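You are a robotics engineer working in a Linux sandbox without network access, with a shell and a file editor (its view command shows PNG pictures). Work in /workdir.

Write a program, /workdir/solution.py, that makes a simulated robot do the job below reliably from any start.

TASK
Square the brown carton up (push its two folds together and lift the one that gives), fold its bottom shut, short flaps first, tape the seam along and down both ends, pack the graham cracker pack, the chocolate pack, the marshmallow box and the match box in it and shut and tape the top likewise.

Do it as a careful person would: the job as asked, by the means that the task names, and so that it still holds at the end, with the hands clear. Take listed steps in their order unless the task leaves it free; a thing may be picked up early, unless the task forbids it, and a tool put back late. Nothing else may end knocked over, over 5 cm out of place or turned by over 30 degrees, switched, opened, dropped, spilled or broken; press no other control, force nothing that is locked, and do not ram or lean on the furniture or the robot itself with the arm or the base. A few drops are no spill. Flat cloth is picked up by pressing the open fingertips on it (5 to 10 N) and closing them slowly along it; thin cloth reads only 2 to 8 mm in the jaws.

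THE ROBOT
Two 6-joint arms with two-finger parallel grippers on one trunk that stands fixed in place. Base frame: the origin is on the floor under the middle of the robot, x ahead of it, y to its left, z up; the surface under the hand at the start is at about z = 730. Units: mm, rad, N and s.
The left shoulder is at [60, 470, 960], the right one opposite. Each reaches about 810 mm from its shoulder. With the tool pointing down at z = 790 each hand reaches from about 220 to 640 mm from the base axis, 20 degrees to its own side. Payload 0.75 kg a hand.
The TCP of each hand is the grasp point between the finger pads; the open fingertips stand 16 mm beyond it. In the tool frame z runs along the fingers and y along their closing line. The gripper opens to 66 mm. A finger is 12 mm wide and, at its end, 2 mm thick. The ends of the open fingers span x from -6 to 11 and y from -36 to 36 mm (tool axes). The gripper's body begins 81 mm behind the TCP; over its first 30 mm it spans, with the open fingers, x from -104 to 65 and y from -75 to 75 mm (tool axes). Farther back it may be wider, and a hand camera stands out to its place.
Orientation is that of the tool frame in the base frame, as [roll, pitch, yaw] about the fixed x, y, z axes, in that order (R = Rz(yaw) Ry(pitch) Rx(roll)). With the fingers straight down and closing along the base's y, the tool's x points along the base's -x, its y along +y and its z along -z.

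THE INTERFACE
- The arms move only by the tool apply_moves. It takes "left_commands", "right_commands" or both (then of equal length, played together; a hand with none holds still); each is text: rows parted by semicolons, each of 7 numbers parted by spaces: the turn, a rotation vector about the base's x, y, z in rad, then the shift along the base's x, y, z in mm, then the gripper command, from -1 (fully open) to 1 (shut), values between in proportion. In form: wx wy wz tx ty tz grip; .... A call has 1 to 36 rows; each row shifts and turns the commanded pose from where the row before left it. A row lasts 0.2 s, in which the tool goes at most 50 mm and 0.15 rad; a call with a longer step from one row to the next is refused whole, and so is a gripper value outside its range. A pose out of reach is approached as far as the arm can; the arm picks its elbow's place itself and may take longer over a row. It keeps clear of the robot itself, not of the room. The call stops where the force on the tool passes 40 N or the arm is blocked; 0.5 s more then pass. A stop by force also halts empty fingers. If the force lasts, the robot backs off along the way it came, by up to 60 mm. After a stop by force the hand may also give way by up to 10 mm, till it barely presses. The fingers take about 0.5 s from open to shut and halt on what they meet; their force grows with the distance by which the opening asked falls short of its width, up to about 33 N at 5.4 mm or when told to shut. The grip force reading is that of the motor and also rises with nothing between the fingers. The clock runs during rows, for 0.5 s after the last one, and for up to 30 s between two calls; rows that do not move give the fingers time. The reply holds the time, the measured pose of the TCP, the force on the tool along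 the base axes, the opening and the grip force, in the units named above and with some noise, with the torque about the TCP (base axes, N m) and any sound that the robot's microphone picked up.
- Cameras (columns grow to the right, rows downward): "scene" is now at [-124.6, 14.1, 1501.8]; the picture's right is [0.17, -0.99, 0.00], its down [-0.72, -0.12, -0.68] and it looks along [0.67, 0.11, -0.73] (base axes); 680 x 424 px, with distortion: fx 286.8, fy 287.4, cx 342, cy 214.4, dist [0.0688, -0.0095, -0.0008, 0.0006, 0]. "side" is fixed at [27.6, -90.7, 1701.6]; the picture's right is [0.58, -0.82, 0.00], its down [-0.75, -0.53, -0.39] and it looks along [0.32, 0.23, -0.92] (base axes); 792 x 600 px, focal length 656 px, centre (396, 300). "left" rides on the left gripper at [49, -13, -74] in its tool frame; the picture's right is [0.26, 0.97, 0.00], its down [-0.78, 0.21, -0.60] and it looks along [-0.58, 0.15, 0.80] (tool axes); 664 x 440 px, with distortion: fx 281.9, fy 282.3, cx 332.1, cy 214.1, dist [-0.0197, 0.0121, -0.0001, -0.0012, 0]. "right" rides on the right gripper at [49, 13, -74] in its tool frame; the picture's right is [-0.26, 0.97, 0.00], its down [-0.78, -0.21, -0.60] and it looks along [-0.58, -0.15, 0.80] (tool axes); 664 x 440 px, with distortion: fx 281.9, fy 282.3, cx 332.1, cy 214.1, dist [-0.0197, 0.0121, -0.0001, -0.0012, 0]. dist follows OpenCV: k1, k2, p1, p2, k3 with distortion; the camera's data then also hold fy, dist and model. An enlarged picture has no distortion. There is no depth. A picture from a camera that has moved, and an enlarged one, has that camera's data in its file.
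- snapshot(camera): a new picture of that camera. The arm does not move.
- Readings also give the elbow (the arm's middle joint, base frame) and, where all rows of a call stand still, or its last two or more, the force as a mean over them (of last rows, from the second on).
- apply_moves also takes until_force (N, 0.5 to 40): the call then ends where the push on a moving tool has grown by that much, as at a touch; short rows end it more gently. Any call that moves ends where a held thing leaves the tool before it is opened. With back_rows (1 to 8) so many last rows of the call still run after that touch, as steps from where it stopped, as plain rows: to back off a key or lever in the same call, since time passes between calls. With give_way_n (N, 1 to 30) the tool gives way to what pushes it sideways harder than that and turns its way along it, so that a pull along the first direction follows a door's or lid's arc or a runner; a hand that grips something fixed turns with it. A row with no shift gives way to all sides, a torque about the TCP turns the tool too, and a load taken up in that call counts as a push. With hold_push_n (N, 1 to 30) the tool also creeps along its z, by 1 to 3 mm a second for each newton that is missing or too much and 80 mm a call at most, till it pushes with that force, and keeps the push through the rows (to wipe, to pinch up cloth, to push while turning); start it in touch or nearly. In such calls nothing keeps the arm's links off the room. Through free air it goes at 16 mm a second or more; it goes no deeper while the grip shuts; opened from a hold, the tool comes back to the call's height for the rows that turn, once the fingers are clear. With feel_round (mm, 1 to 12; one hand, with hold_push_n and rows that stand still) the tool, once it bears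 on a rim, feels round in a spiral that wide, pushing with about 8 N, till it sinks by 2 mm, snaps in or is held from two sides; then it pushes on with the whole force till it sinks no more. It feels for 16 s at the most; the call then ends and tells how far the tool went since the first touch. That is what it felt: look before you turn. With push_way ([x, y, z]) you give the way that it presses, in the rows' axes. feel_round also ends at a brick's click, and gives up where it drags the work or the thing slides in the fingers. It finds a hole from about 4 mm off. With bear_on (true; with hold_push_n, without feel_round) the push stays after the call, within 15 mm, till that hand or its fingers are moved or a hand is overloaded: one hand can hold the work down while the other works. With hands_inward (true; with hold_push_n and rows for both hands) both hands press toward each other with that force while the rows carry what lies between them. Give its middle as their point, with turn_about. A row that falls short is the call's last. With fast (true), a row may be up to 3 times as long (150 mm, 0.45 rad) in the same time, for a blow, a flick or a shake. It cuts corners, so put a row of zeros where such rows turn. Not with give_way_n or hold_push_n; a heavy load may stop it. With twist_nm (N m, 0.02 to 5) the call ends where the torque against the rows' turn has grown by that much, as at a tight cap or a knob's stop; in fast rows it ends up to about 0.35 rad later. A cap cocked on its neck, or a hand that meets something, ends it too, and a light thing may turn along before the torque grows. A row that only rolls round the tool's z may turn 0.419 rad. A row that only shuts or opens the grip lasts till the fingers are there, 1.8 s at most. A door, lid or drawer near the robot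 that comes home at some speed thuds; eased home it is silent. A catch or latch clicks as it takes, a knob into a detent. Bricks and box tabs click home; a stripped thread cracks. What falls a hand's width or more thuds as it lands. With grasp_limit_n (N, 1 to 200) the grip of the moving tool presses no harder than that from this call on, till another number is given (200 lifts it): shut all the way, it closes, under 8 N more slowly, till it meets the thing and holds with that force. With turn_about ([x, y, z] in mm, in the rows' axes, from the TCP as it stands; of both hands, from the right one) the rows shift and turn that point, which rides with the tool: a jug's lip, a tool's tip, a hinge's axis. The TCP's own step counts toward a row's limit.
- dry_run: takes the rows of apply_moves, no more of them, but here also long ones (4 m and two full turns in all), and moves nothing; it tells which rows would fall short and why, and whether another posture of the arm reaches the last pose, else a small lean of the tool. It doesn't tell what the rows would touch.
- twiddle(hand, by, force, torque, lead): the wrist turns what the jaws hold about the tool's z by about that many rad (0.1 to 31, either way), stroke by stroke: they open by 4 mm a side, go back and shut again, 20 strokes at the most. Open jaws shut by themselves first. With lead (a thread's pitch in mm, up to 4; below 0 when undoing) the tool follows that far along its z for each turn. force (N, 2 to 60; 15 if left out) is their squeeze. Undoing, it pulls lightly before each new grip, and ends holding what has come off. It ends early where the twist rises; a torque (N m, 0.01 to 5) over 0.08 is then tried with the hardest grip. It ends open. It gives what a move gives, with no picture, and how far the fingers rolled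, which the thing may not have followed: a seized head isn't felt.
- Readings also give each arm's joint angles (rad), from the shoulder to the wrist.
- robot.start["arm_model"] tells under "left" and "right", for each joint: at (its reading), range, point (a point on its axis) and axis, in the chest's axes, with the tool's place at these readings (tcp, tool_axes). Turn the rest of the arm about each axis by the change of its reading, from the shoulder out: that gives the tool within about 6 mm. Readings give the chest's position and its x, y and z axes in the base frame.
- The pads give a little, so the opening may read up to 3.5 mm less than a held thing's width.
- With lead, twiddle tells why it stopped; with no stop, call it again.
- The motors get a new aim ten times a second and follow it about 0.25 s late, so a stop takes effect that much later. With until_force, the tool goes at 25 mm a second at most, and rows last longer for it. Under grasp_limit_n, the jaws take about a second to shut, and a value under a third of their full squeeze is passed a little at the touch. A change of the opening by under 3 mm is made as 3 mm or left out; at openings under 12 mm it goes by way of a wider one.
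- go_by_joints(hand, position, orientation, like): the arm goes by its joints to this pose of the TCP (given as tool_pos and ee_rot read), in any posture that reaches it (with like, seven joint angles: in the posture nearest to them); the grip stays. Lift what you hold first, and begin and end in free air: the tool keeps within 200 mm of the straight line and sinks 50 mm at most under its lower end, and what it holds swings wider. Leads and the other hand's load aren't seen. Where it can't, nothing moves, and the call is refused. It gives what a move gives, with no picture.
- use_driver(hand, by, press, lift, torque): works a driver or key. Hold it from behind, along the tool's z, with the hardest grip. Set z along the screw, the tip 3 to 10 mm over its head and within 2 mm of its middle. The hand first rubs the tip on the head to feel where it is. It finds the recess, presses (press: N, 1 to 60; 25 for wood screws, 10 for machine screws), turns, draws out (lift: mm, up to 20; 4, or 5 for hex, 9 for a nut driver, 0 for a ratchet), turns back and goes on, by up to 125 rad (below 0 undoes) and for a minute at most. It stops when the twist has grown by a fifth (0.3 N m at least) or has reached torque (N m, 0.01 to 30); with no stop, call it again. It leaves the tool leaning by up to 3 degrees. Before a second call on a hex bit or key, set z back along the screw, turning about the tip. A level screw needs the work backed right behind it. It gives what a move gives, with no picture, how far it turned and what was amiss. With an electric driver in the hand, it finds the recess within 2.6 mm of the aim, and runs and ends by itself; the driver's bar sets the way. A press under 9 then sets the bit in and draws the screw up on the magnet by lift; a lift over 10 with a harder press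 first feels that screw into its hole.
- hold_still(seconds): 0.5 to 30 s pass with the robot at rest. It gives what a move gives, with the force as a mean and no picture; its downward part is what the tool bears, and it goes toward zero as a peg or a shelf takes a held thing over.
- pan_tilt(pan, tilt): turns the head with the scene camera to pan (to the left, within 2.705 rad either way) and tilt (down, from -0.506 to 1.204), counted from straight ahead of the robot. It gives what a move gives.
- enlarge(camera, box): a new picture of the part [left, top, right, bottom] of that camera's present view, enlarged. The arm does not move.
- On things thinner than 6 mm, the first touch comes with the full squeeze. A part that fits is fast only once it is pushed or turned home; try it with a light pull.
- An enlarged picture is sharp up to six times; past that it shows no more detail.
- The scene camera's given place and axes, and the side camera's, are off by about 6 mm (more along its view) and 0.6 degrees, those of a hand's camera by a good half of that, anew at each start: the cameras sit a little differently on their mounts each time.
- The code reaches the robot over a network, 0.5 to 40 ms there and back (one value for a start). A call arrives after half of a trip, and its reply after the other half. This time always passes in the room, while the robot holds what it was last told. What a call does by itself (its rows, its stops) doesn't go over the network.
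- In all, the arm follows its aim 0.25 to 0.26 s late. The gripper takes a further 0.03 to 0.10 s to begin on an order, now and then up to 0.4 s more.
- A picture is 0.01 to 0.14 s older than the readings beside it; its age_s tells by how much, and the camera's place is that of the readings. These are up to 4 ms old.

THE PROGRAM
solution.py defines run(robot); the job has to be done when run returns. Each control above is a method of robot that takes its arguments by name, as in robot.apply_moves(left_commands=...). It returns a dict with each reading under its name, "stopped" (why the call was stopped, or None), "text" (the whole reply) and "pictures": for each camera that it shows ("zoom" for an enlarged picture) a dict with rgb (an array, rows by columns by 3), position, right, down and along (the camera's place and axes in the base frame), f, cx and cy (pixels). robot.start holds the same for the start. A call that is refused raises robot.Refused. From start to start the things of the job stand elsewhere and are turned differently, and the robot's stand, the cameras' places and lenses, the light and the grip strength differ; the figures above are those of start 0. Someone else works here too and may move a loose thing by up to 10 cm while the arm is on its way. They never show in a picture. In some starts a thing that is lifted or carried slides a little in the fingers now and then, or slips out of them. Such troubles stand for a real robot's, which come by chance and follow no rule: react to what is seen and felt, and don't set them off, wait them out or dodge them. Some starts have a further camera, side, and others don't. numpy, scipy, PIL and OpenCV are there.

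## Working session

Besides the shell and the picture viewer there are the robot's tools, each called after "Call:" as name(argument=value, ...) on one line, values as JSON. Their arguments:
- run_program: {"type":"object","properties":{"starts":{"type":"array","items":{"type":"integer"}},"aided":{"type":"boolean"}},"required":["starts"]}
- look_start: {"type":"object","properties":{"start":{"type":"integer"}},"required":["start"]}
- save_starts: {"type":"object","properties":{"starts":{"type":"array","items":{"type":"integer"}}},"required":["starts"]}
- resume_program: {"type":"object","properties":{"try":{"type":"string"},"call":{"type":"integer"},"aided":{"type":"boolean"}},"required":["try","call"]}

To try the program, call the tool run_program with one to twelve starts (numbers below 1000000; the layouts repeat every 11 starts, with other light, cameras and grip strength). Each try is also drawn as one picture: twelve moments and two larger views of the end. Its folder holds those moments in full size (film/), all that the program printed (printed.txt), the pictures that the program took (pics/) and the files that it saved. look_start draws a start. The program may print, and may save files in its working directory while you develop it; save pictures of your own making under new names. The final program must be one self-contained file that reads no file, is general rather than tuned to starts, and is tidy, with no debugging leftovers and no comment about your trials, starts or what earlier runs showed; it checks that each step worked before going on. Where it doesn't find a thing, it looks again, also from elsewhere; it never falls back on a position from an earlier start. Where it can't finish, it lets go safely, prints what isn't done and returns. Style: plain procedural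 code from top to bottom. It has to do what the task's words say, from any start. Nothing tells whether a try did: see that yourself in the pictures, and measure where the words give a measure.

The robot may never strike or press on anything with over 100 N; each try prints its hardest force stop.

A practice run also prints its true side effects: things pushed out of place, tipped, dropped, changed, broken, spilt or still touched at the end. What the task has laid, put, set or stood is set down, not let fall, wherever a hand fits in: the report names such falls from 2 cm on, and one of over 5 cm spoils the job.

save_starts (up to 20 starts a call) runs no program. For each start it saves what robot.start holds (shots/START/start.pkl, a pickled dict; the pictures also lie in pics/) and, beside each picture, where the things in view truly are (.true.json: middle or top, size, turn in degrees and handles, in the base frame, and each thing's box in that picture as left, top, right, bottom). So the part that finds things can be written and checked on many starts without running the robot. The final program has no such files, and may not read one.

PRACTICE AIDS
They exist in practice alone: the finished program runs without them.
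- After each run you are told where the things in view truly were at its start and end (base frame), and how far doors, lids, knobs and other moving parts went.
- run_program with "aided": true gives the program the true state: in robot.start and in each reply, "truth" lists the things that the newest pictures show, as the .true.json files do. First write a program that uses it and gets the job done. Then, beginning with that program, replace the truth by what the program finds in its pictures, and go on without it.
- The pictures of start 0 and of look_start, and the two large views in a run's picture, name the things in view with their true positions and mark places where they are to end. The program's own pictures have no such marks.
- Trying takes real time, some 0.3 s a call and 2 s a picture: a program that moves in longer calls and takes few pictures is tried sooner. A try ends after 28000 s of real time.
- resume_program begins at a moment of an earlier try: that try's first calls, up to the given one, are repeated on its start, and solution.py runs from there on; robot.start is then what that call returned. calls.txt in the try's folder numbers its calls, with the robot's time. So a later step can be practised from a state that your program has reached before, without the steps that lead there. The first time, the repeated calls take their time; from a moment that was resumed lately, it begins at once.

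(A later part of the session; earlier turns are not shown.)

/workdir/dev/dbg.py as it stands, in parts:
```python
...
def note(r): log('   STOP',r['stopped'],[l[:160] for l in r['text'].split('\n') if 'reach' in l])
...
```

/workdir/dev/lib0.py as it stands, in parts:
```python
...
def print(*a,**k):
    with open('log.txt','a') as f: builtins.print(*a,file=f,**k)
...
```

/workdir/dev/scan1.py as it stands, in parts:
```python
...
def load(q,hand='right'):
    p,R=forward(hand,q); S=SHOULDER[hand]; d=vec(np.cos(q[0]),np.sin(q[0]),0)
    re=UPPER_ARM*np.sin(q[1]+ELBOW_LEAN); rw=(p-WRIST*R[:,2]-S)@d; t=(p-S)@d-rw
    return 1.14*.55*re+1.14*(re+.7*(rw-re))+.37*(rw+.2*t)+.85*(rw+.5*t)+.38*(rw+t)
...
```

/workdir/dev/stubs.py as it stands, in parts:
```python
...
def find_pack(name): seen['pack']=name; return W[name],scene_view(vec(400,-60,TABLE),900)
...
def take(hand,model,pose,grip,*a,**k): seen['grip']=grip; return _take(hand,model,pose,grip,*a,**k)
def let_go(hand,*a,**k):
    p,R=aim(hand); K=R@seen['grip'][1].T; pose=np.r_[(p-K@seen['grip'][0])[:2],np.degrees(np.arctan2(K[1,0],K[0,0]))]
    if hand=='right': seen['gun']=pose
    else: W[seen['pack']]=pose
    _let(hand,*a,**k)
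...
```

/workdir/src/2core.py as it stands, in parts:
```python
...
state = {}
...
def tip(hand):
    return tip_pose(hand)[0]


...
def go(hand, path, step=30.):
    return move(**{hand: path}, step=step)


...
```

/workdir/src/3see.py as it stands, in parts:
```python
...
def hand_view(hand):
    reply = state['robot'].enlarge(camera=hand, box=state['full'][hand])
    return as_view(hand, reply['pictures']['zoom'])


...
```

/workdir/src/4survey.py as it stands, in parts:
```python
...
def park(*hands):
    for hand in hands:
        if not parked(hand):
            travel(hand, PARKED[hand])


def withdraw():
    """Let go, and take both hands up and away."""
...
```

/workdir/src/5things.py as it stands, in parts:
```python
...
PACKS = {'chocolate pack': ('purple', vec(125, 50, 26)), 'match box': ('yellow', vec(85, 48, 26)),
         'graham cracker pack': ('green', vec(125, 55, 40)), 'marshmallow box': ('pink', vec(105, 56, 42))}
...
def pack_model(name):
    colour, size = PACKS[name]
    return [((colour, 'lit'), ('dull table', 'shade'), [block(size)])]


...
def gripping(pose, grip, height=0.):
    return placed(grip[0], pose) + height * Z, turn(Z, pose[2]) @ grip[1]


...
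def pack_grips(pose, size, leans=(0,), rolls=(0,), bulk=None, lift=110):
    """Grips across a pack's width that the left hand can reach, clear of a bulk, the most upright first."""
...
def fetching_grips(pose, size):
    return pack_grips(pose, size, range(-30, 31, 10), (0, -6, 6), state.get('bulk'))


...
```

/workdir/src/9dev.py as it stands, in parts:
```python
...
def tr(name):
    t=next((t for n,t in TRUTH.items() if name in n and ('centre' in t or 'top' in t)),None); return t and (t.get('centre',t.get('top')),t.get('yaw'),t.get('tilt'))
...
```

```bash
cd /workdir && cat src/9dev.py; ls /tmp/src_098 2>&1 | head -3
```

```text
# ---- dev only
import builtins, pickle, time, base64, traceback, zlib
np.set_printoptions(precision=1, suppress=True, linewidth=220)
TRUTH={}; CALLS=[0]; HEARD=[]
def note(*a):
    with open('log.txt','a') as f: builtins.print(*[round(float(x),1) if isinstance(x,(float,np.floating)) else x for x in a],file=f)
class Counting:
    def __init__(s,r): s.r=r; s.start=r.start; s.Refused=r.Refused
    def __getattr__(s,n):
        def f(**k):
            CALLS[0]+=1; r=getattr(s.r,n)(**k)
            if r.get('pictures'):
                state['now']={t['name']:t for t in r.get('truth',[])}; TRUTH.update(state['now'])
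                rd={k:v for k,v in state['reading'].items() if k not in('pictures','text','truth')}
                with open('views.pkl','ab') as f: pickle.dump((CALLS[0],k.get('camera'),rd,state['now'],dict(joint_offset),dict(mount_error),state.get('held')),f)
            for l in r.get('text','').split('\n'):
                if l.startswith('heard'): HEARD.append(l[7:40])
            return r
        return f
def where(e): return ' < '.join(f'{f.name}:{f.lineno}' for f in traceback.extract_tb(e.__traceback__)[:0:-1])
def rep(tag='',*hands):
    note(tag,*[f"{h[0]} tip{tip(h)} err{tip(h)-aim(h)[0]} F{np.round(force(h))} gap{gap(h):.1f}" for h in hands or HANDS],*HEARD); HEARD.clear()
def qs(*hands): note('  q',*[np.round(joints(h),2).tolist() for h in hands or HANDS])
def brief(tag=''):
    o=[]
    for n,t in state.get('now',{}).items():
        n=n.replace('brown carton','')
        if n=='': o.append(f"C{[int(v) for v in t['centre']]} yaw{t['yaw']:g} tilt{t['tilt']:g}")
        elif 'now' in t and (abs(t['now'])>2 or 'wall' in n) and 'back wall' not in n and not ('right wall' in n and 'brown carton left wall' in state['now']): o.append(f"{''.join(w[0] for w in n.split())}={t['now']:.0f}")
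    note('   T',tag,' '.join(o),*HEARD); HEARD.clear()
def tr(name):
    t=next((t for n,t in TRUTH.items() if name in n and ('centre' in t or 'top' in t)),None); return t and (t.get('centre',t.get('top')),t.get('yaw'),t.get('tilt'))
def true_tube():
    t=TRUTH.get('brown carton'); w=state.get('now',{}).get('brown carton left wall') or state.get('now',{}).get('brown carton right wall')
    return t and np.r_[placed(-115*X,(*t['centre'][:2],t['yaw']))[:2],t['yaw'],w['now'] if w else -1,t['tilt']]
def true_box():
    t=state.get('now',{}).get('brown carton inside') or next(({'top':list(np.round(placed(-81.7*Y*np.sign((turn(Z,c['yaw'])@Y)@(vec(*c['centre'])-placed(0*Z,state['box']))),(*c['centre'][:2],c['yaw'])))),'yaw':c['yaw']} for c in [state.get('now',{}).get('brown carton')] if c and 'box' in state),None); f=[(''.join(w[0] for w in n.split()[2:]),round(x['now'])) for n,x in state.get('now',{}).items() if 'now' in x and (abs(x['now'])>2 and 'flap' in n or n.endswith('left wall') or n.endswith('right wall'))]
    return t and f"{np.array(t['top'][:2])} {(t['yaw']+90)%180-90:.0f} "+' '.join(f'{a}={b}' for a,b in sorted(f))
def true_gun():
    t=next((t for n,t in state.get('now',{}).items() if n.endswith('tape gun') and 'handles' in t),None)
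    if not t: return None
    G0=tip_pose('right')[1]@state['held'][1].T; c=vec(*t['centre']); d=vec(*t['handles'][0])-c
    def res(v):
        G=rotation(v)@G0
        return np.r_[G@vec(-94,-18,0)-d,1.0*(np.degrees(np.arccos(G[2,2]))-t['tilt']),np.hypot(*G[:2,0])*(np.degrees(wrap(np.arctan2(G[1,0],G[0,0])-np.radians(t['yaw'])))),v*2]
    G=rotation(least_squares(res,np.zeros(3)).x)@G0
    return c+G@(ROLLER-29*Z),G
def gunlog(tag,look=True):
    if look: state['robot'].snapshot(camera='scene')
    g=true_gun() if look else None; s,w=box_axes(); p,R=tip_pose('right'); G=R@state['held'][1].T; ro=p+G@(ROLLER-state['held'][0])
    B=on_box(0,0,2)
    f=lambda r,G:'%.0f %.0f %.0f p%.0f'%((r-B)@s,(r-B)@w,(r-B)[2],np.degrees(np.arctan2(-G[2,0],G[:,0]@s)))
    note('   ',tag,'read',f(ro,G),'true',g and f(*g),'tq %.2f'%(state['reading']['right_ft_torque']@w),'gap',gap('right'),*HEARD); HEARD.clear()
def dlook(P=(400,-60,830),w=700,tag=''):
    v=scene_view(vec(*P),w); brief(tag); return v
def checkpoint(name):
    d={k:v for k,v in state.items() if k not in('robot','reading','scene','now','view')}
    if 'scene' in state: d['scene']=dict(state['scene'],hsv=None,rgb=np.zeros(state['scene']['rgb'].shape[:2],bool))
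    pickle.dump((CALLS[0],d,joint_offset,mount_error,TRUTH),open(f'cp_{name}.pkl','wb'))
def run(robot):
    robot=Counting(robot); TRUTH.update({t['name']:t for t in robot.start.get('truth',[])})
    if RESUME:
        CALLS[0],d,jo,me,T=pickle.loads(zlib.decompress(base64.b64decode(RESUME))); state.update(d,robot=robot,reading=robot.start); state.setdefault('rips',0); state.setdefault('track',0); state.setdefault('edge',230); isinstance(state.get('long'),dict) and state.update(long=(lambda a:90 if a>60 else -56 if a<-30 else 0)(state['long']['left']),short=87*(state['long']['left']>60)); joint_offset.update(jo); mount_error.update(me); TRUTH.update(T)
    else: begin(robot)
    try:
        for name in STEPS:
            t=time.time(); note('==',name,'call',CALLS[0],'t',state['reading']['t']); eval(name if '(' in name else name+'()'); checkpoint(''.join(c for c in name.replace('insist','') if c.isalnum() or c=='_')+'2'*('(*' in name))
        note('== end call',CALLS[0],'t',state['reading']['t'])
    except Exception as e:
        note('FAILED',repr(e),' < '.join(f'{f.name}:{f.lineno}' for f in traceback.extract_tb(e.__traceback__)[:0:-1]))
        try: dlook(w=900,tag='failed')
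        except Exception: pass
    if BYE: robot.pan_tilt(pan=2.6,tilt=-0.4)
def LOOK(): rep('   mv'); dlook((400,-60,850),700)
1kin.py
2core.py
3see.py
```

```bash
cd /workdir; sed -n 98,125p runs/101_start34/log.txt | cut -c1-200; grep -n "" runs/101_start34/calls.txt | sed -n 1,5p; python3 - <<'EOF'
import pickle
f=open('/workdir/runs/101_start34/views.pkl','rb')
while 1:
    try: c,cam,rd,now,jo,me,held=pickle.load(f)
    except EOFError: break
    t=now.get('chocolate pack')
    if t and c>400: print(c,cam,rd['t'],t.get('centre'),t.get('yaw'),t.get('tilt'),rd['left_finger_gap'])
EOF
```

```text
   pinched r tip[ 370.8 -120.4  881.3] err[-0.1 -0.3  0.3] F[5. 5. 1.] gap2.6
   box scene [373.2  -9.3   1.2] [0.5 0.3 0.2] [286, 286] 447 0 true [370.  -5.] 1 
   box scene [373.3  -9.2   1.1] [0.5 0.3 0.2] [373, 373] 466 0 true [370.  -5.] 1 bbf=90 fbf=90 lw=90 rbf=90 rw=90
   flared l tip[369.9 154.7 835.1] err[ 0.1 -4.   4. ] F[ 0. -0.  7.] gap66.0 r tip[ 375.5 -172.7  832.3] err[-1.1  4.4  1.2] F[-2.  1.  8.] gap66.0
   locate scene purple [546.8 242.9  93.8] [1.  0.9 1.4] 75 [50.  2.  0.]
   chocolate pack [546.8 242.9  93.8] ([549.0, 248.0, 743.0], -86.0, 0)
   box scene [370.4 -11.7   1.5] [0.4 0.4 0.2] [282, 282] 416 1 true [367.  -8.] 2 
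   locate left purple [552.4 246.3  92.8] [0.3 0.3 0.4] 186 [64.  1.  0.]
   locate left purple [552.5 245.9  92.5] [0.2 0.2 0.3] 203 [66.  2.  0.]
   took l tip[551.2 255.  741.8] err[-0.9  1.  -0.2] F[ 2. -1.  0.] gap49.9
   pose [552.5 245.9  92.5] ([549.0, 248.0, 743.0], -86.0, 0) 90 1.0
   box scene [370.4 -11.9   1.4] [0.4 0.4 0.2] [273, 273] 402 0 true [367.  -8.] 2 bbf=90 fbf=90 ftf=-52 lbf=90 rbf=90 rw=90
   down l tip[303.4  -0.7 760.7] err[-0.7 -0.2 -0.2] F[ 3. -4. -4.] gap49.9
   lies ([550.0, 252.0, 908.0], -86.0, 22)
   locate scene yellow [594.6 369.1 179.1] [1.4 0.9 1.7] 129 [88.  0.  0.]
   match box [594.6 369.1 179.1] ([598.0, 376.0, 743.0], -179.0, 0)
   box scene [ 400.  -197.    18.3] [0.5 0.4 0.2] [7, 294] 452 0 true [ 397. -191.] 18 btf=-55 lbf=90 lw=90
   box scene [ 400.  -197.    18.3] [0.5 0.4 0.2] [25, 33, 11, 295, 7, 294, 4, 36, 8, 6, 5, 12] 452 0 true [ 397. -191.] 18 btf=-55 lbf=90 lw=90
   pinched r tip[ 436.8 -314.1  862.3] err[-1.4 -1.7  2.4] F[8. 1. 0.] gap2.6
   box scene [372.5  -2.9   1.8] [0.5 0.4 0.2] [265, 265] 395 1 true [370.   1.] 2 
   locate left yellow [598.5 371.4 179. ] [0.3 0.4 0.7] 230 [93.  0.  0.]
   locate left yellow [599.5 372.3 179.3] [0.3 0.3 0.6] 187 [89.  0.  0.]
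   took l tip[594.2 370.5 743.5] err[ 2.7 -1.9  1.5] F[-6.  2.  1.] gap47.3
   pose [599.5 372.3 179.3] ([598.0, 376.0, 743.0], -179.0, 0) 90 1.0
   box scene [372.4  -2.8   1.8] [0.5 0.4 0.2] [259, 259] 393 0 true [370.   1.] 2 fbf=90 ftf=-52 rbf=90 rw=90
   down l tip[437.9  12.3 759.7] err[-0.1  0.2 -0.7] F[-4.  7.  2.] gap47.3
   lies ([593.0, 376.0, 918.0], -180.0, 0)
   locate scene green [357.8 301.5 100.5] [0.5 0.7 0.8] 134 [68.  4.  0.]
1:1 0.8 s go_by_joints
2:2 1.5 s go_by_joints
3:3 2.2 s apply_moves
4:4 5.2 s apply_moves
5:5 9.7 s apply_moves
410 scene 735.0 [549.0, 248.0, 743.0] -86.0 0 0.0
411 scene 735.0 [549.0, 248.0, 743.0] -86.0 0 0.0
427 scene 768.3 [549.0, 248.0, 743.0] -86.0 0 0.0
428 scene 768.3 [549.0, 248.0, 743.0] -86.0 0 0.0
443 scene 788.2 [549.0, 248.0, 743.0] -86.0 0 0.0
447 scene 797.6 [549.0, 248.0, 743.0] -86.0 0 66.0
460 scene 827.9 [549.0, 248.0, 743.0] -86.0 0 66.0
461 scene 827.9 [549.0, 248.0, 743.0] -86.0 0 66.0
469 left 836.9 [549.0, 248.0, 743.0] -86.0 0 66.0
476 left 841.6 [549.0, 248.0, 743.0] -86.0 0 66.0
493 scene 856.9 [550.0, 252.0, 908.0] -86.0 22 49.9
515 scene 885.6 [299.0, -8.0, 743.0] -88.0 0 65.8
516 scene 885.6 [299.0, -8.0, 743.0] -88.0 0 65.8
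533 scene 911.7 [281.0, 144.0, 743.0] -88.0 0 65.8
541 left 920.5 [281.0, 144.0, 743.0] -88.0 0 65.8
548 left 925.4 [281.0, 144.0, 743.0] -88.0 0 65.8
563 scene 939.4 [281.0, 144.0, 743.0] -88.0 0 47.3
584 scene 969.8 [281.0, 144.0, 743.0] -88.0 0 66.0
585 scene 969.8 [281.0, 144.0, 743.0] -88.0 0 66.0
590 left 977.0 [281.0, 144.0, 743.0] -88.0 0 66.0
597 left 981.7 [281.0, 144.0, 743.0] -88.0 0 66.0
609 scene 992.9 [281.0, 144.0, 743.0] -88.0 0 53.8
626 scene 1017.5 [281.0, 144.0, 743.0] -88.0 0 65.8
627 scene 1017.5 [281.0, 144.0, 743.0] -88.0 0 65.8
632 left 1024.3 [281.0, 144.0, 743.0] -88.0 0 65.8
639 left 1028.9 [281.0, 144.0, 743.0] -88.0 0 65.8
654 scene 1042.9 [281.0, 144.0, 743.0] -88.0 0 55.1
675 scene 1069.6 [281.0, 144.0, 743.0] -88.0 0 66.0
676 scene 1069.6 [281.0, 144.0, 743.0] -88.0 0 66.0
677 scene 1069.6 [281.0, 144.0, 743.0] -88.0 0 66.0
690 scene 1092.4 [287.0, 164.0, 743.0] -85.0 0 66.0
694 scene 1104.6 [287.0, 164.0, 743.0] -85.0 0 0.0
708 scene 1145.7 [287.0, 164.0, 743.0] -85.0 0 0.0
724 scene 1168.6 [287.0, 164.0, 743.0] -85.0 0 0.0
728 scene 1177.9 [287.0, 164.0, 743.0] -85.0 0 0.0
748 scene 1217.4 [287.0, 164.0, 743.0] -85.0 0 66.0
749 scene 1217.4 [287.0, 164.0, 743.0] -85.0 0 66.0
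757 right 1231.9 [287.0, 164.0, 743.0] -85.0 0 66.0
764 right 1236.7 [287.0, 164.0, 743.0] -85.0 0 66.0
788 scene 1276.2 [287.0, 164.0, 743.0] -85.0 0 66.0
789 scene 1276.2 [287.0, 164.0, 743.0] -85.0 0 66.0
797 scene 1288.0 [287.0, 164.0, 743.0] -85.0 0 66.0
801 scene 1292.6 [287.0, 164.0, 743.0] -85.0 0 66.0
802 scene 1292.6 [287.0, 164.0, 743.0] -85.0 0 66.0
815 scene 1306.8 [287.0, 164.0, 743.0] -85.0 0 65.8
818 scene 1313.1 [287.0, 164.0, 743.0] -85.0 0 66.0
821 scene 1324.4 [287.0, 164.0, 743.0] -85.0 0 66.0
838 scene 1351.7 [287.0, 164.0, 743.0] -85.0 0 66.0
851 scene 1401.5 [287.0, 164.0, 743.0] -85.0 0 66.0
852 scene 1401.5 [287.0, 164.0, 743.0] -85.0 0 66.0
854 right 1406.4 [287.0, 164.0, 743.0] -85.0 0 66.0
857 scene 1412.1 [287.0, 164.0, 743.0] -85.0 0 66.0
865 right 1419.8 [287.0, 164.0, 743.0] -85.0 0 66.0
869 right 1422.4 [287.0, 164.0, 743.0] -85.0 0 66.0
886 scene 1443.4 [287.0, 164.0, 743.0] -85.0 0 66.0
```

View /workdir/runs/101_start34/film.png

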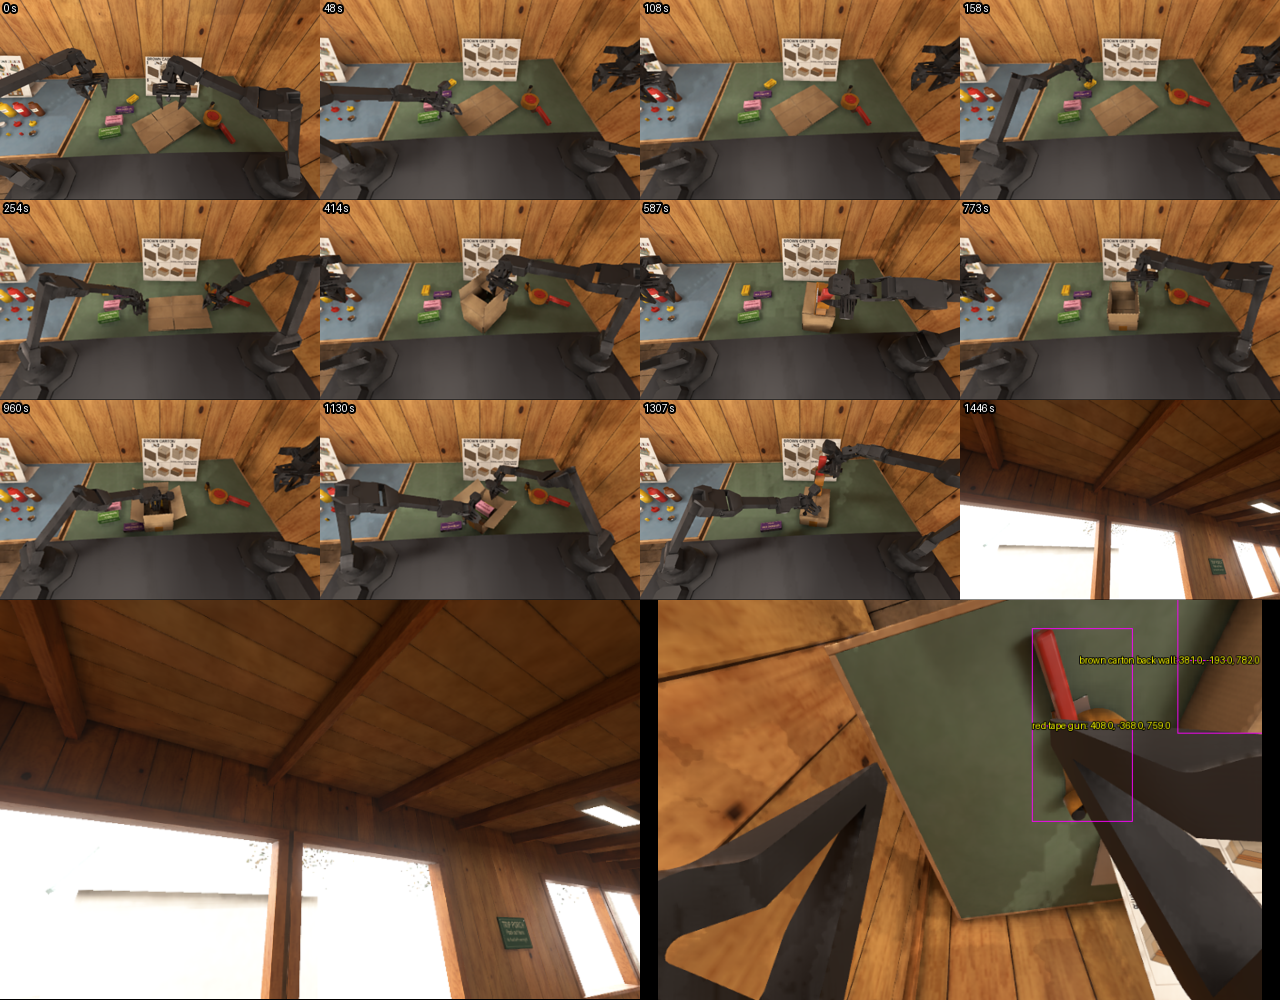

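```bash
cd /workdir && for d in runs/09[78]_* runs/101_*; do echo -n "$(basename $d): "; grep -E "^   lies" $d/log.txt | sed -E 's/.*\[([0-9.-]+), ([0-9.-]+), ([0-9.-]+)\], ([0-9.-]+), ([0-9.-]+)\).*/z\3 t\5/' | tr '\n' ' '; echo; done; grep -h -E "TROUBLE|FAILED" runs/101_*/log.txt | cut -c1-200
```

```text
097_start13: z750.0 t0 z750.0 t0 z754.0 t0 z795.0 t0 
097_start14: z750.0 t0 z750.0 t0 z754.0 t0 z795.0 t0 
097_start15: z750.0 t0 z750.0 t0 z754.0 t0 z795.0 t0 
097_start16: z750.0 t0 z750.0 t0 
097_start17: z750.0 t0 z750.0 t0 
097_start18: z750.0 t0 z750.0 t0 z754.0 t0 z795.0 t0 
097_start19: 
097_start20: z750.0 t0 z750.0 t0 
097_start21: z750.0 t0 z750.0 t0 z754.0 t0 z795.0 t0 
098_start16: 
098_start17: z750.0 t0 z750.0 t0 z754.0 t0 z795.0 t0 
098_start19: z750.0 t0 z750.0 t0 z754.0 t0 z795.0 t0 
098_start20: z750.0 t0 z750.0 t0 z754.0 t0 z795.0 t0 
098_start22: z750.0 t0 z750.0 t0 z754.0 t0 z795.0 t0 
098_start23: z750.0 t0 z750.0 t0 z754.0 t0 z795.0 t0 
098_start24: 
098_start25: z750.0 t0 z750.0 t0 z754.0 t0 z795.0 t0 
098_start26: z750.0 t0 z750.0 t0 z754.0 t0 z795.0 t0 
098_start27: z750.0 t0 z750.0 t0 z754.0 t0 z795.0 t0 
098_start29: z750.0 t0 z750.0 t0 z754.0 t0 z795.0 t0 
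098_start32: z750.0 t0 z750.0 t0 z754.0 t0 z795.0 t0 
101_start16: z913.0 t0 z916.0 t0 z924.0 t0 z923.0 t0 
101_start19: z916.0 t0 z918.0 t1 z923.0 t1 z926.0 t0 
101_start22: z916.0 t0 z921.0 t0 z924.0 t0 z925.0 t0 
101_start24: z915.0 t0 z914.0 t0 z923.0 t0 z924.0 t1 
101_start26: z915.0 t0 z921.0 t0 z925.0 t0 z924.0 t0 
101_start27: z916.0 t0 z915.0 t0 z922.0 t0 z923.0 t0 
101_start34: z908.0 t22 z918.0 t0 z925.0 t0 z926.0 t0 
101_start35: z916.0 t1 z915.0 t3 z922.0 t1 z924.0 t1 
101_start36: z914.0 t1 z916.0 t0 z926.0 t0 z927.0 t4 
101_start38: z915.0 t0 z916.0 t0 z922.0 t0 z924.0 t0 
101_start39: z916.0 t3 z917.0 t0 z923.0 t0 z925.0 t0 
101_start43: z916.0 t0 z920.0 t1 z924.0 t0 z924.0 t0 
   TROUBLE Trouble('a part of the seam is bare') need:118
   TROUBLE Trouble('the fingers missed their grip') need:118 < take:860 < relay:972 < fetch:988
   TROUBLE Trouble('the fingers missed their grip') need:118 < take:860 < stow:1718
   TROUBLE Trouble('a part of the seam is bare') need:118
   TROUBLE Trouble('the fingers missed their grip') need:118 < take:860 < stow:1718
   TROUBLE Trouble('a thing is not where it was') need:118 < take:852 < relay:972 < fetch:988
   TROUBLE Trouble('the match box did not get to its place') need:118 < carry:954 < stow:1720
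```

```bash
cd /workdir && for s in 39 24 22 35; do echo "== $s"; grep -n -B7 -A6 "TROUBLE" runs/101_start$s/log.txt | grep -v "box scene" | cut -c1-170; done
```

```text
== 39
14-   match box [574.6 259.9  94.7] ([576.0, 254.0, 743.0], 98.0, 0)
15-   locate scene green [250.6 258.8  93.5] [0.5 0.6 0.7] 150 [66.  1.  0.]
16-   graham cracker pack [250.6 258.8  93.5] ([253.0, 255.0, 750.0], -87.0, 0)
17-   locate left green [249.5 255.1  93.8] [0.4 0.5 0.6] 101 [19. 14.  0.]
18-   locate left green [238.3 257.3  99.8] [ 5.1 19.7  3.8] 13 [19. 54.  3.]
19-   locate left green [237.5 260.1  99.8] [ 3.1 11.9  2.5] 25 [20. 52.  3.]
20-   locate left green [228.6 271.3  91.8] [1.5 5.9 2.2] 46 [27. 43.  3.]
21:   TROUBLE Trouble('a thing is not where it was') need:118 < take:852 < relay:972 < fetch:988
22-   T trouble C[388, 40, 732] yaw-88 tilt0 lw=2
23-   locate scene green [223.9 346.4  92.8] [0.5 0.6 0.8] 124 [46.  0.  0.]
24-   graham cracker pack [223.9 346.4  92.8] ([227.0, 343.0, 750.0], -87.0, 0)
25-   slide [ 43.3 -25.    0. ] [-0.5  0.3 -0.8]
26-   on it l tip[223.3 345.8 769.1] err[ 2.  -2.1 -0.4] F[-2.  2.  5.] gap0.0
27-   locate scene green [238.9 338.6  94.3] [0.5 0.5 0.8] 133 [59.  1.  0.]
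--
120-   match box [575.5 260.1  96.3] ([576.0, 254.0, 743.0], 98.0, 0)
122-   locate left yellow [571.1 258.4  98.8] [0.3 0.4 0.6] 148 [53.  1.  0.]
123-   locate left yellow [571.5 258.5  98.9] [0.2 0.4 0.5] 173 [58.  1.  0.]
124-   took l tip[568.9 252.7 738.5] err[-3.8  2.1 -3.5] F[-3.  2.  2.] gap47.2
125-   pose [571.5 258.5  98.9] ([576.0, 254.0, 743.0], 98.0, 0) 90 -1.0
126-   STOP stopped in row 9 (left hand): the held thing left the tool; the commanded pose is now the measured one [[-0.4, 0.8, 0.85, -0.0, 1.48, -2.13]]
127:   TROUBLE Trouble('the match box did not get to its place') need:118 < carry:954 < stow:1720
128-   T trouble C[373, 73, 782] yaw0 tilt90 ftf=-52 rw=89 rbf=90 fbf=90 bbf=90 lbf=90
129-   locate scene yellow [568.9 231.3  99. ] [1.3 1.3 2.4] 101 [92.  1.  0.]
130-   match box [568.9 231.3  99. ] ([570.0, 227.0, 743.0], 104.0, 0)
132-   locate left yellow [565.1 232.7 103.8] [0.3 0.3 0.6] 185 [93.  0.  0.]
133-   locate left yellow [565.2 232.7 104.6] [0.3 0.3 0.5] 187 [92.  0.  0.]
== 24
147-   lies ([489.0, 311.0, 923.0], 13.0, 0)
148-   locate scene pink [599.6 428.8 179.2] [1.2 0.7 1.2] 112 [85.  0.  0.]
149-   marshmallow box [599.6 428.8 179.2] ([600.0, 430.0, 751.0], 0.0, 0)
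151-   locate left pink [597.9 430.  180.1] [0.4 0.3 0.6] 146 [95.  0.  0.]
152-   locate left pink [598.3 430.4 180.2] [0.3 0.4 0.5] 134 [94.  0.  0.]
153-   took l tip[590.6 430.7 753.1] err[0.2 0.3 0.1] F[-4.  0.  1.] gap0.0
154:   TROUBLE Trouble('the fingers missed their grip') need:118 < take:860 < stow:1718
155-   T trouble C[366, 76, 782] yaw0 tilt90 ftf=-53 rw=89
156-   locate scene pink [501.9 426.7 179.3] [1.  0.7 1.1] 129 [86.  0.  0.]
157-   marshmallow box [501.9 426.7 179.3] ([501.0, 428.0, 751.0], 0.0, 0)
159-   locate left pink [499.9 427.1 179.9] [0.4 0.4 0.6] 146 [95.  0.  0.]
160-   locate left pink [500.  428.3 180. ] [0.3 0.3 0.5] 149 [94.  0.  0.]
== 22
9-   gun [ 488.1 -441.    14.6] ([476.0, -451.0, 759.0], 14.0, 0)
10-   locate scene red [ 465.9 -459.2   56.6] [0.4 0.5 0.3] 423 [94.  1.  0.]
11-   locate scene purple [386.4 176.3 101.1] [0.7 0.9 0.9] 101 [59.  3.  0.]
12-   chocolate pack [386.4 176.3 101.1] ([383.0, 172.0, 743.0], -79.0, 0)
13-   locate left purple [384.9 176.3 101.9] [0.3 0.4 0.5] 176 [38.  0.  0.]
14-   locate left purple [385. 176. 101.] [0.2 0.3 0.3] 195 [50.  1.  0.]
15-   took l tip[386.3 166.2 742.8] err[-0.2 -1.9  0.8] F[-2.  2.  0.] gap0.0
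16:   TROUBLE Trouble('the fingers missed their grip') need:118 < take:860 < relay:972 < fetch:988
17-   T trouble C[384, -29, 732] yaw-94 tilt0 lw=2
18-   locate scene purple [312.4 196.3 101.3] [0.5 0.8 0.7] 147 [57.  1.  0.]
19-   chocolate pack [312.4 196.3 101.3] ([310.0, 192.0, 743.0], -79.0, 0)
20-   locate left purple [310.3 195.6 101.3] [0.3 0.6 0.4] 188 [34.  0.  0.]
21-   locate left purple [311.  195.8 101.4] [0.2 0.4 0.3] 159 [46.  0.  0.]
22-   took l tip[313.3 185.3 741.8] err[ 0.7 -2.7 -0.2] F[-2.  3.  0.] gap49.9
== 35
117-   flared l tip[375.8 162.4 835.6] err[ 0.4 -1.5  4.5] F[-2. -0.  8.] gap65.5 r tip[ 372.6 -169.5  832.7] err[-0.6  2.5  1.6] F[-2. -0.  8.] gap65.1
118-   locate scene purple [379.8 235.8  90.2] [0.6 0.8 1. ] 96 [55.  1.  0.]
119-   chocolate pack [379.8 235.8  90.2] ([382.0, 231.0, 743.0], -90.0, 0)
121-   locate left purple [380.8 230.9  89.6] [0.4 0.7 0.5] 169 [43.  0.  0.]
122-   locate left purple [380.5 228.9  90.3] [0.2 0.3 0.4] 125 [47.  0.  0.]
123-   took l tip[384.6 218.4 746.3] err[ 4.  -2.5  4.3] F[ 2. -1. -3.] gap0.0
124:   TROUBLE Trouble('the fingers missed their grip') need:118 < take:860 < stow:1718
125-   T trouble C[369, 78, 782] yaw0 tilt90 ftf=-52 fbf=90 rbf=90 lbf=90 lw=89 bbf=90
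126-   locate scene purple [365.9 312.7  90.7] [0.5 0.6 0.7] 152 [61.  1.  0.]
127-   chocolate pack [365.9 312.7  90.7] ([368.0, 308.0, 743.0], -89.0, 0)
129-   locate left purple [367.3 310.8  90.7] [0.3 0.3 0.5] 194 [70.  0.  0.]
130-   locate left purple [366.1 310.8  90.5] [0.2 0.3 0.3] 200 [72.  0.  0.]
```

```bash
cd /workdir && cat dev/build.py dev/off.py dev/sub.py; grep -n -B3 -A3 "left the tool" runs/097_start14/log.txt | cut -c1-200; ls runs/101_start34/pics 2>&1 | head -3; ls shots | head -40 | tr '\n' ' '; ls shots/3 shots/3/pics; df -h /workdir | tail -1; nproc
```

```text
#!/usr/bin/env python3
# build.py [-r RUN CHECKPOINT] [-x extra.py] [-k] step step ...
import sys,glob,pickle,base64,zlib,py_compile,os
os.chdir('/workdir'); a=sys.argv[1:]; res='None'; extra=''; bye=True
while a and a[0][0]=='-':
    if a[0]=='-r':
        run=glob.glob(f'runs/{a[1]}*')[0]; b=open(f'{run}/cp_{a[2]}.pkl','rb').read(); res=repr(base64.b64encode(zlib.compress(b)).decode()); print('resume',run[5:],'call',pickle.loads(b)[0]); a=a[3:]
    elif a[0]=='-x': extra+=open(a[1]).read(); a=a[2:]
    elif a[0]=='-k': bye=False; a=a[1:]
if len(a)==1 and ':' in a[0]:
    allsteps=open('dev/steps.txt').read().split(); i,j=a[0].split(':'); a=allsteps[allsteps.index(i) if i else 0:allsteps.index(j)+1 if j else None]
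open('solution.py','w').write(''.join(open(f).read() for f in sorted(glob.glob('src/*.py')))+extra+f'\nSTEPS={a!r}\nBYE={bye}\nRESUME={res}\n')
py_compile.compile('solution.py',doraise=True)
# offline access to the pictures of runs
import glob,json,pickle,os,sys,numpy as np
from PIL import Image
os.chdir('/workdir')
exec(''.join(open(f).read() for f in sorted(glob.glob('src/*.py'))))
def note(*a): print(*[round(float(x),1) if isinstance(x,(float,np.floating)) else x for x in a])
def rundir(run): return sorted(glob.glob(f'runs/{run}*'))[0]
def index(run):
    out={}; f=rundir(run)+'/views.pkl'
    if os.path.exists(f):
        with open(f,'rb') as h:
            try:
                while True: r=pickle.load(h); out[r[0]]=r
            except EOFError: pass
    return out
def cal(run,cp):
    _,d,jo,me,T=pickle.load(open(f'{rundir(run)}/cp_{cp}.pkl','rb')); joint_offset.update(jo); mount_error.update(me); state.update(d); return T
def load(run,call,camera='scene'):
    ix=index(run); fs=sorted((f for f in glob.glob(f'{rundir(run)}/pics/*.png') if '/000_' not in f),key=lambda f:int(os.path.basename(f).split('_')[0]))
    ks=[k for k,r in ix.items() if r[1]]
    f=fs[len(fs)-len(ks)+ks.index(call)] if ix else glob.glob(f'{rundir(run)}/pics/{call:03d}_*.png')[0]; p=json.load(open(f[:-3]+'json')); p['rgb']=np.array(Image.open(f).convert('RGB'))
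    r=index(run).get(call)
    if r: camera=r[1]; state['reading']=r[2]; state['now']=r[3]; TRUTH.update(r[3]); joint_offset.update(r[4]); mount_error.update(r[5]); state['held']=r[6]
    return as_view(camera,p)
def draw(view,parts=(),rims=(),text=''):
    im=view['rgb'].copy()
    for part in parts:
        fl=project(view,np.asarray(part)).astype(np.float32); cv2.polylines(im,[np.round((cv2.convexHull(fl)-.5)*8).astype(np.int32)],True,(0,255,255),1,cv2.LINE_AA,3)
    for px in rims:
        for x,y in px: cv2.circle(im,(int(x),int(y)),1,(255,0,255),-1)
    cv2.putText(im,str(text),(4,14),0,.45,(255,255,0),1); return im
def sheet(ims,cols=3,scale=.8,out='pics/m.png'):
    ims=[cv2.resize(i,None,fx=scale,fy=scale,interpolation=cv2.INTER_AREA) for i in ims]; h=max(i.shape[0] for i in ims); w=max(i.shape[1] for i in ims)
    W=np.zeros((h*((len(ims)+cols-1)//cols),w*cols,3),np.uint8)
    for k,i in enumerate(ims): W[h*(k//cols):h*(k//cols)+i.shape[0],w*(k%cols):w*(k%cols)+i.shape[1]]=i
    Image.fromarray(W).save(out)
def sub(p,*pairs):
    p='/workdir/'+p; s=open(p).read()
    for a,b in pairs:
        assert s.count(a)==1,(p,a,s.count(a))
        s=s.replace(a,b)
    open(p,'w').write(s)
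130-   locate left green [311.8 294.9  81.2] [0.3 0.3 0.4] 125 [43. 18.]
131-   took l tip[309.7 287.1 751.4] err[-0.9  0.2 -1.6] F[ 1. -1.  3.] gap53.4
132-   pose [311.8 294.9  81.2] ([318.0, 297.0, 750.0], -98.0, 0) 90 -1.0
133:   STOP stopped in row 6 (left hand): the held thing left the tool; the commanded pose is now the measured one [[-0.63, 0.06, 2.19, 0.01, 0.89, -2.06]]
134-   TROUBLE Trouble('the graham cracker pack did not get to its place') need:115 < carry:861 < stow:1612
135-   T trouble C[373, 80, 782] yaw1 tilt90 ftf=-53 fbf=90 lw=90 lbf=90 rbf=90 bbf=90
136-   locate scene green [310.5 287.7  78.7] [0.5 0.5 0.7] 199 [77.  3.]
ls: cannot access 'runs/101_start34/pics': No such file or directory
0 1 10 11 12 13 14 15 16 17 18 19 2 20 21 22 23 24 25 26 27 28 29 3 30 4 5 6 7 8 9 shots/3:
pics
start.pkl

shots/3/pics:
000_left.json
000_left.png
000_left.true.json
000_right.json
000_right.png
000_right.true.json
000_scene.json
000_scene.png
000_scene.true.json
000_side.json
000_side.png
000_side.true.json
/dev/vda        252G  2.0G   80G   3% /
2
```

```bash
cd /workdir && cat > dev/x_slid.py <<'EOF'

def slidtest():
    import random
    random.seed(int(tip('left')[0]*1000)+int(state['edge']))
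    for name in PACKS:
        size = PACKS[name][1]
        for off, sq in ((0, 8), (random.choice([-1, 1]) * 15, 8), (random.choice([-1, 1]) * 32, random.choice([8, 16]))):
            try:
                pose, view = find_pack(name)
                grips = pack_grips(pose, size, lift=175) or fetching_grips(pose, size)
                if not grips: break
                grip = grips[0]; high = 175 if pack_grips(pose, size, lift=175) else 70
                g2 = grip[0] + off * X, grip[1]
                pose = take('left', pack_model(name), pose, g2, size[1], sq)
                hand_view('left'); a = CALLS[0]
                ok = go('left', gripping(pose, g2, high), 20)
                hand_view('left'); b = CALLS[0]
                note('SLID', repr(dict(name=name, a=a, b=b, off=off, sq=sq, ok=ok, pose=pose.tolist(), grip=[g.tolist() for g in grip], true=tr(name))))
                if ok: go('left', gripping(pose, g2, 2), 12)
                let_go('left'); park('left')
            except Trouble as t:
                note('TROUBLE', t); withdraw()
EOF
python3 dev/build.py -x dev/x_slid.py survey slidtest
```

```text
(no output)
```

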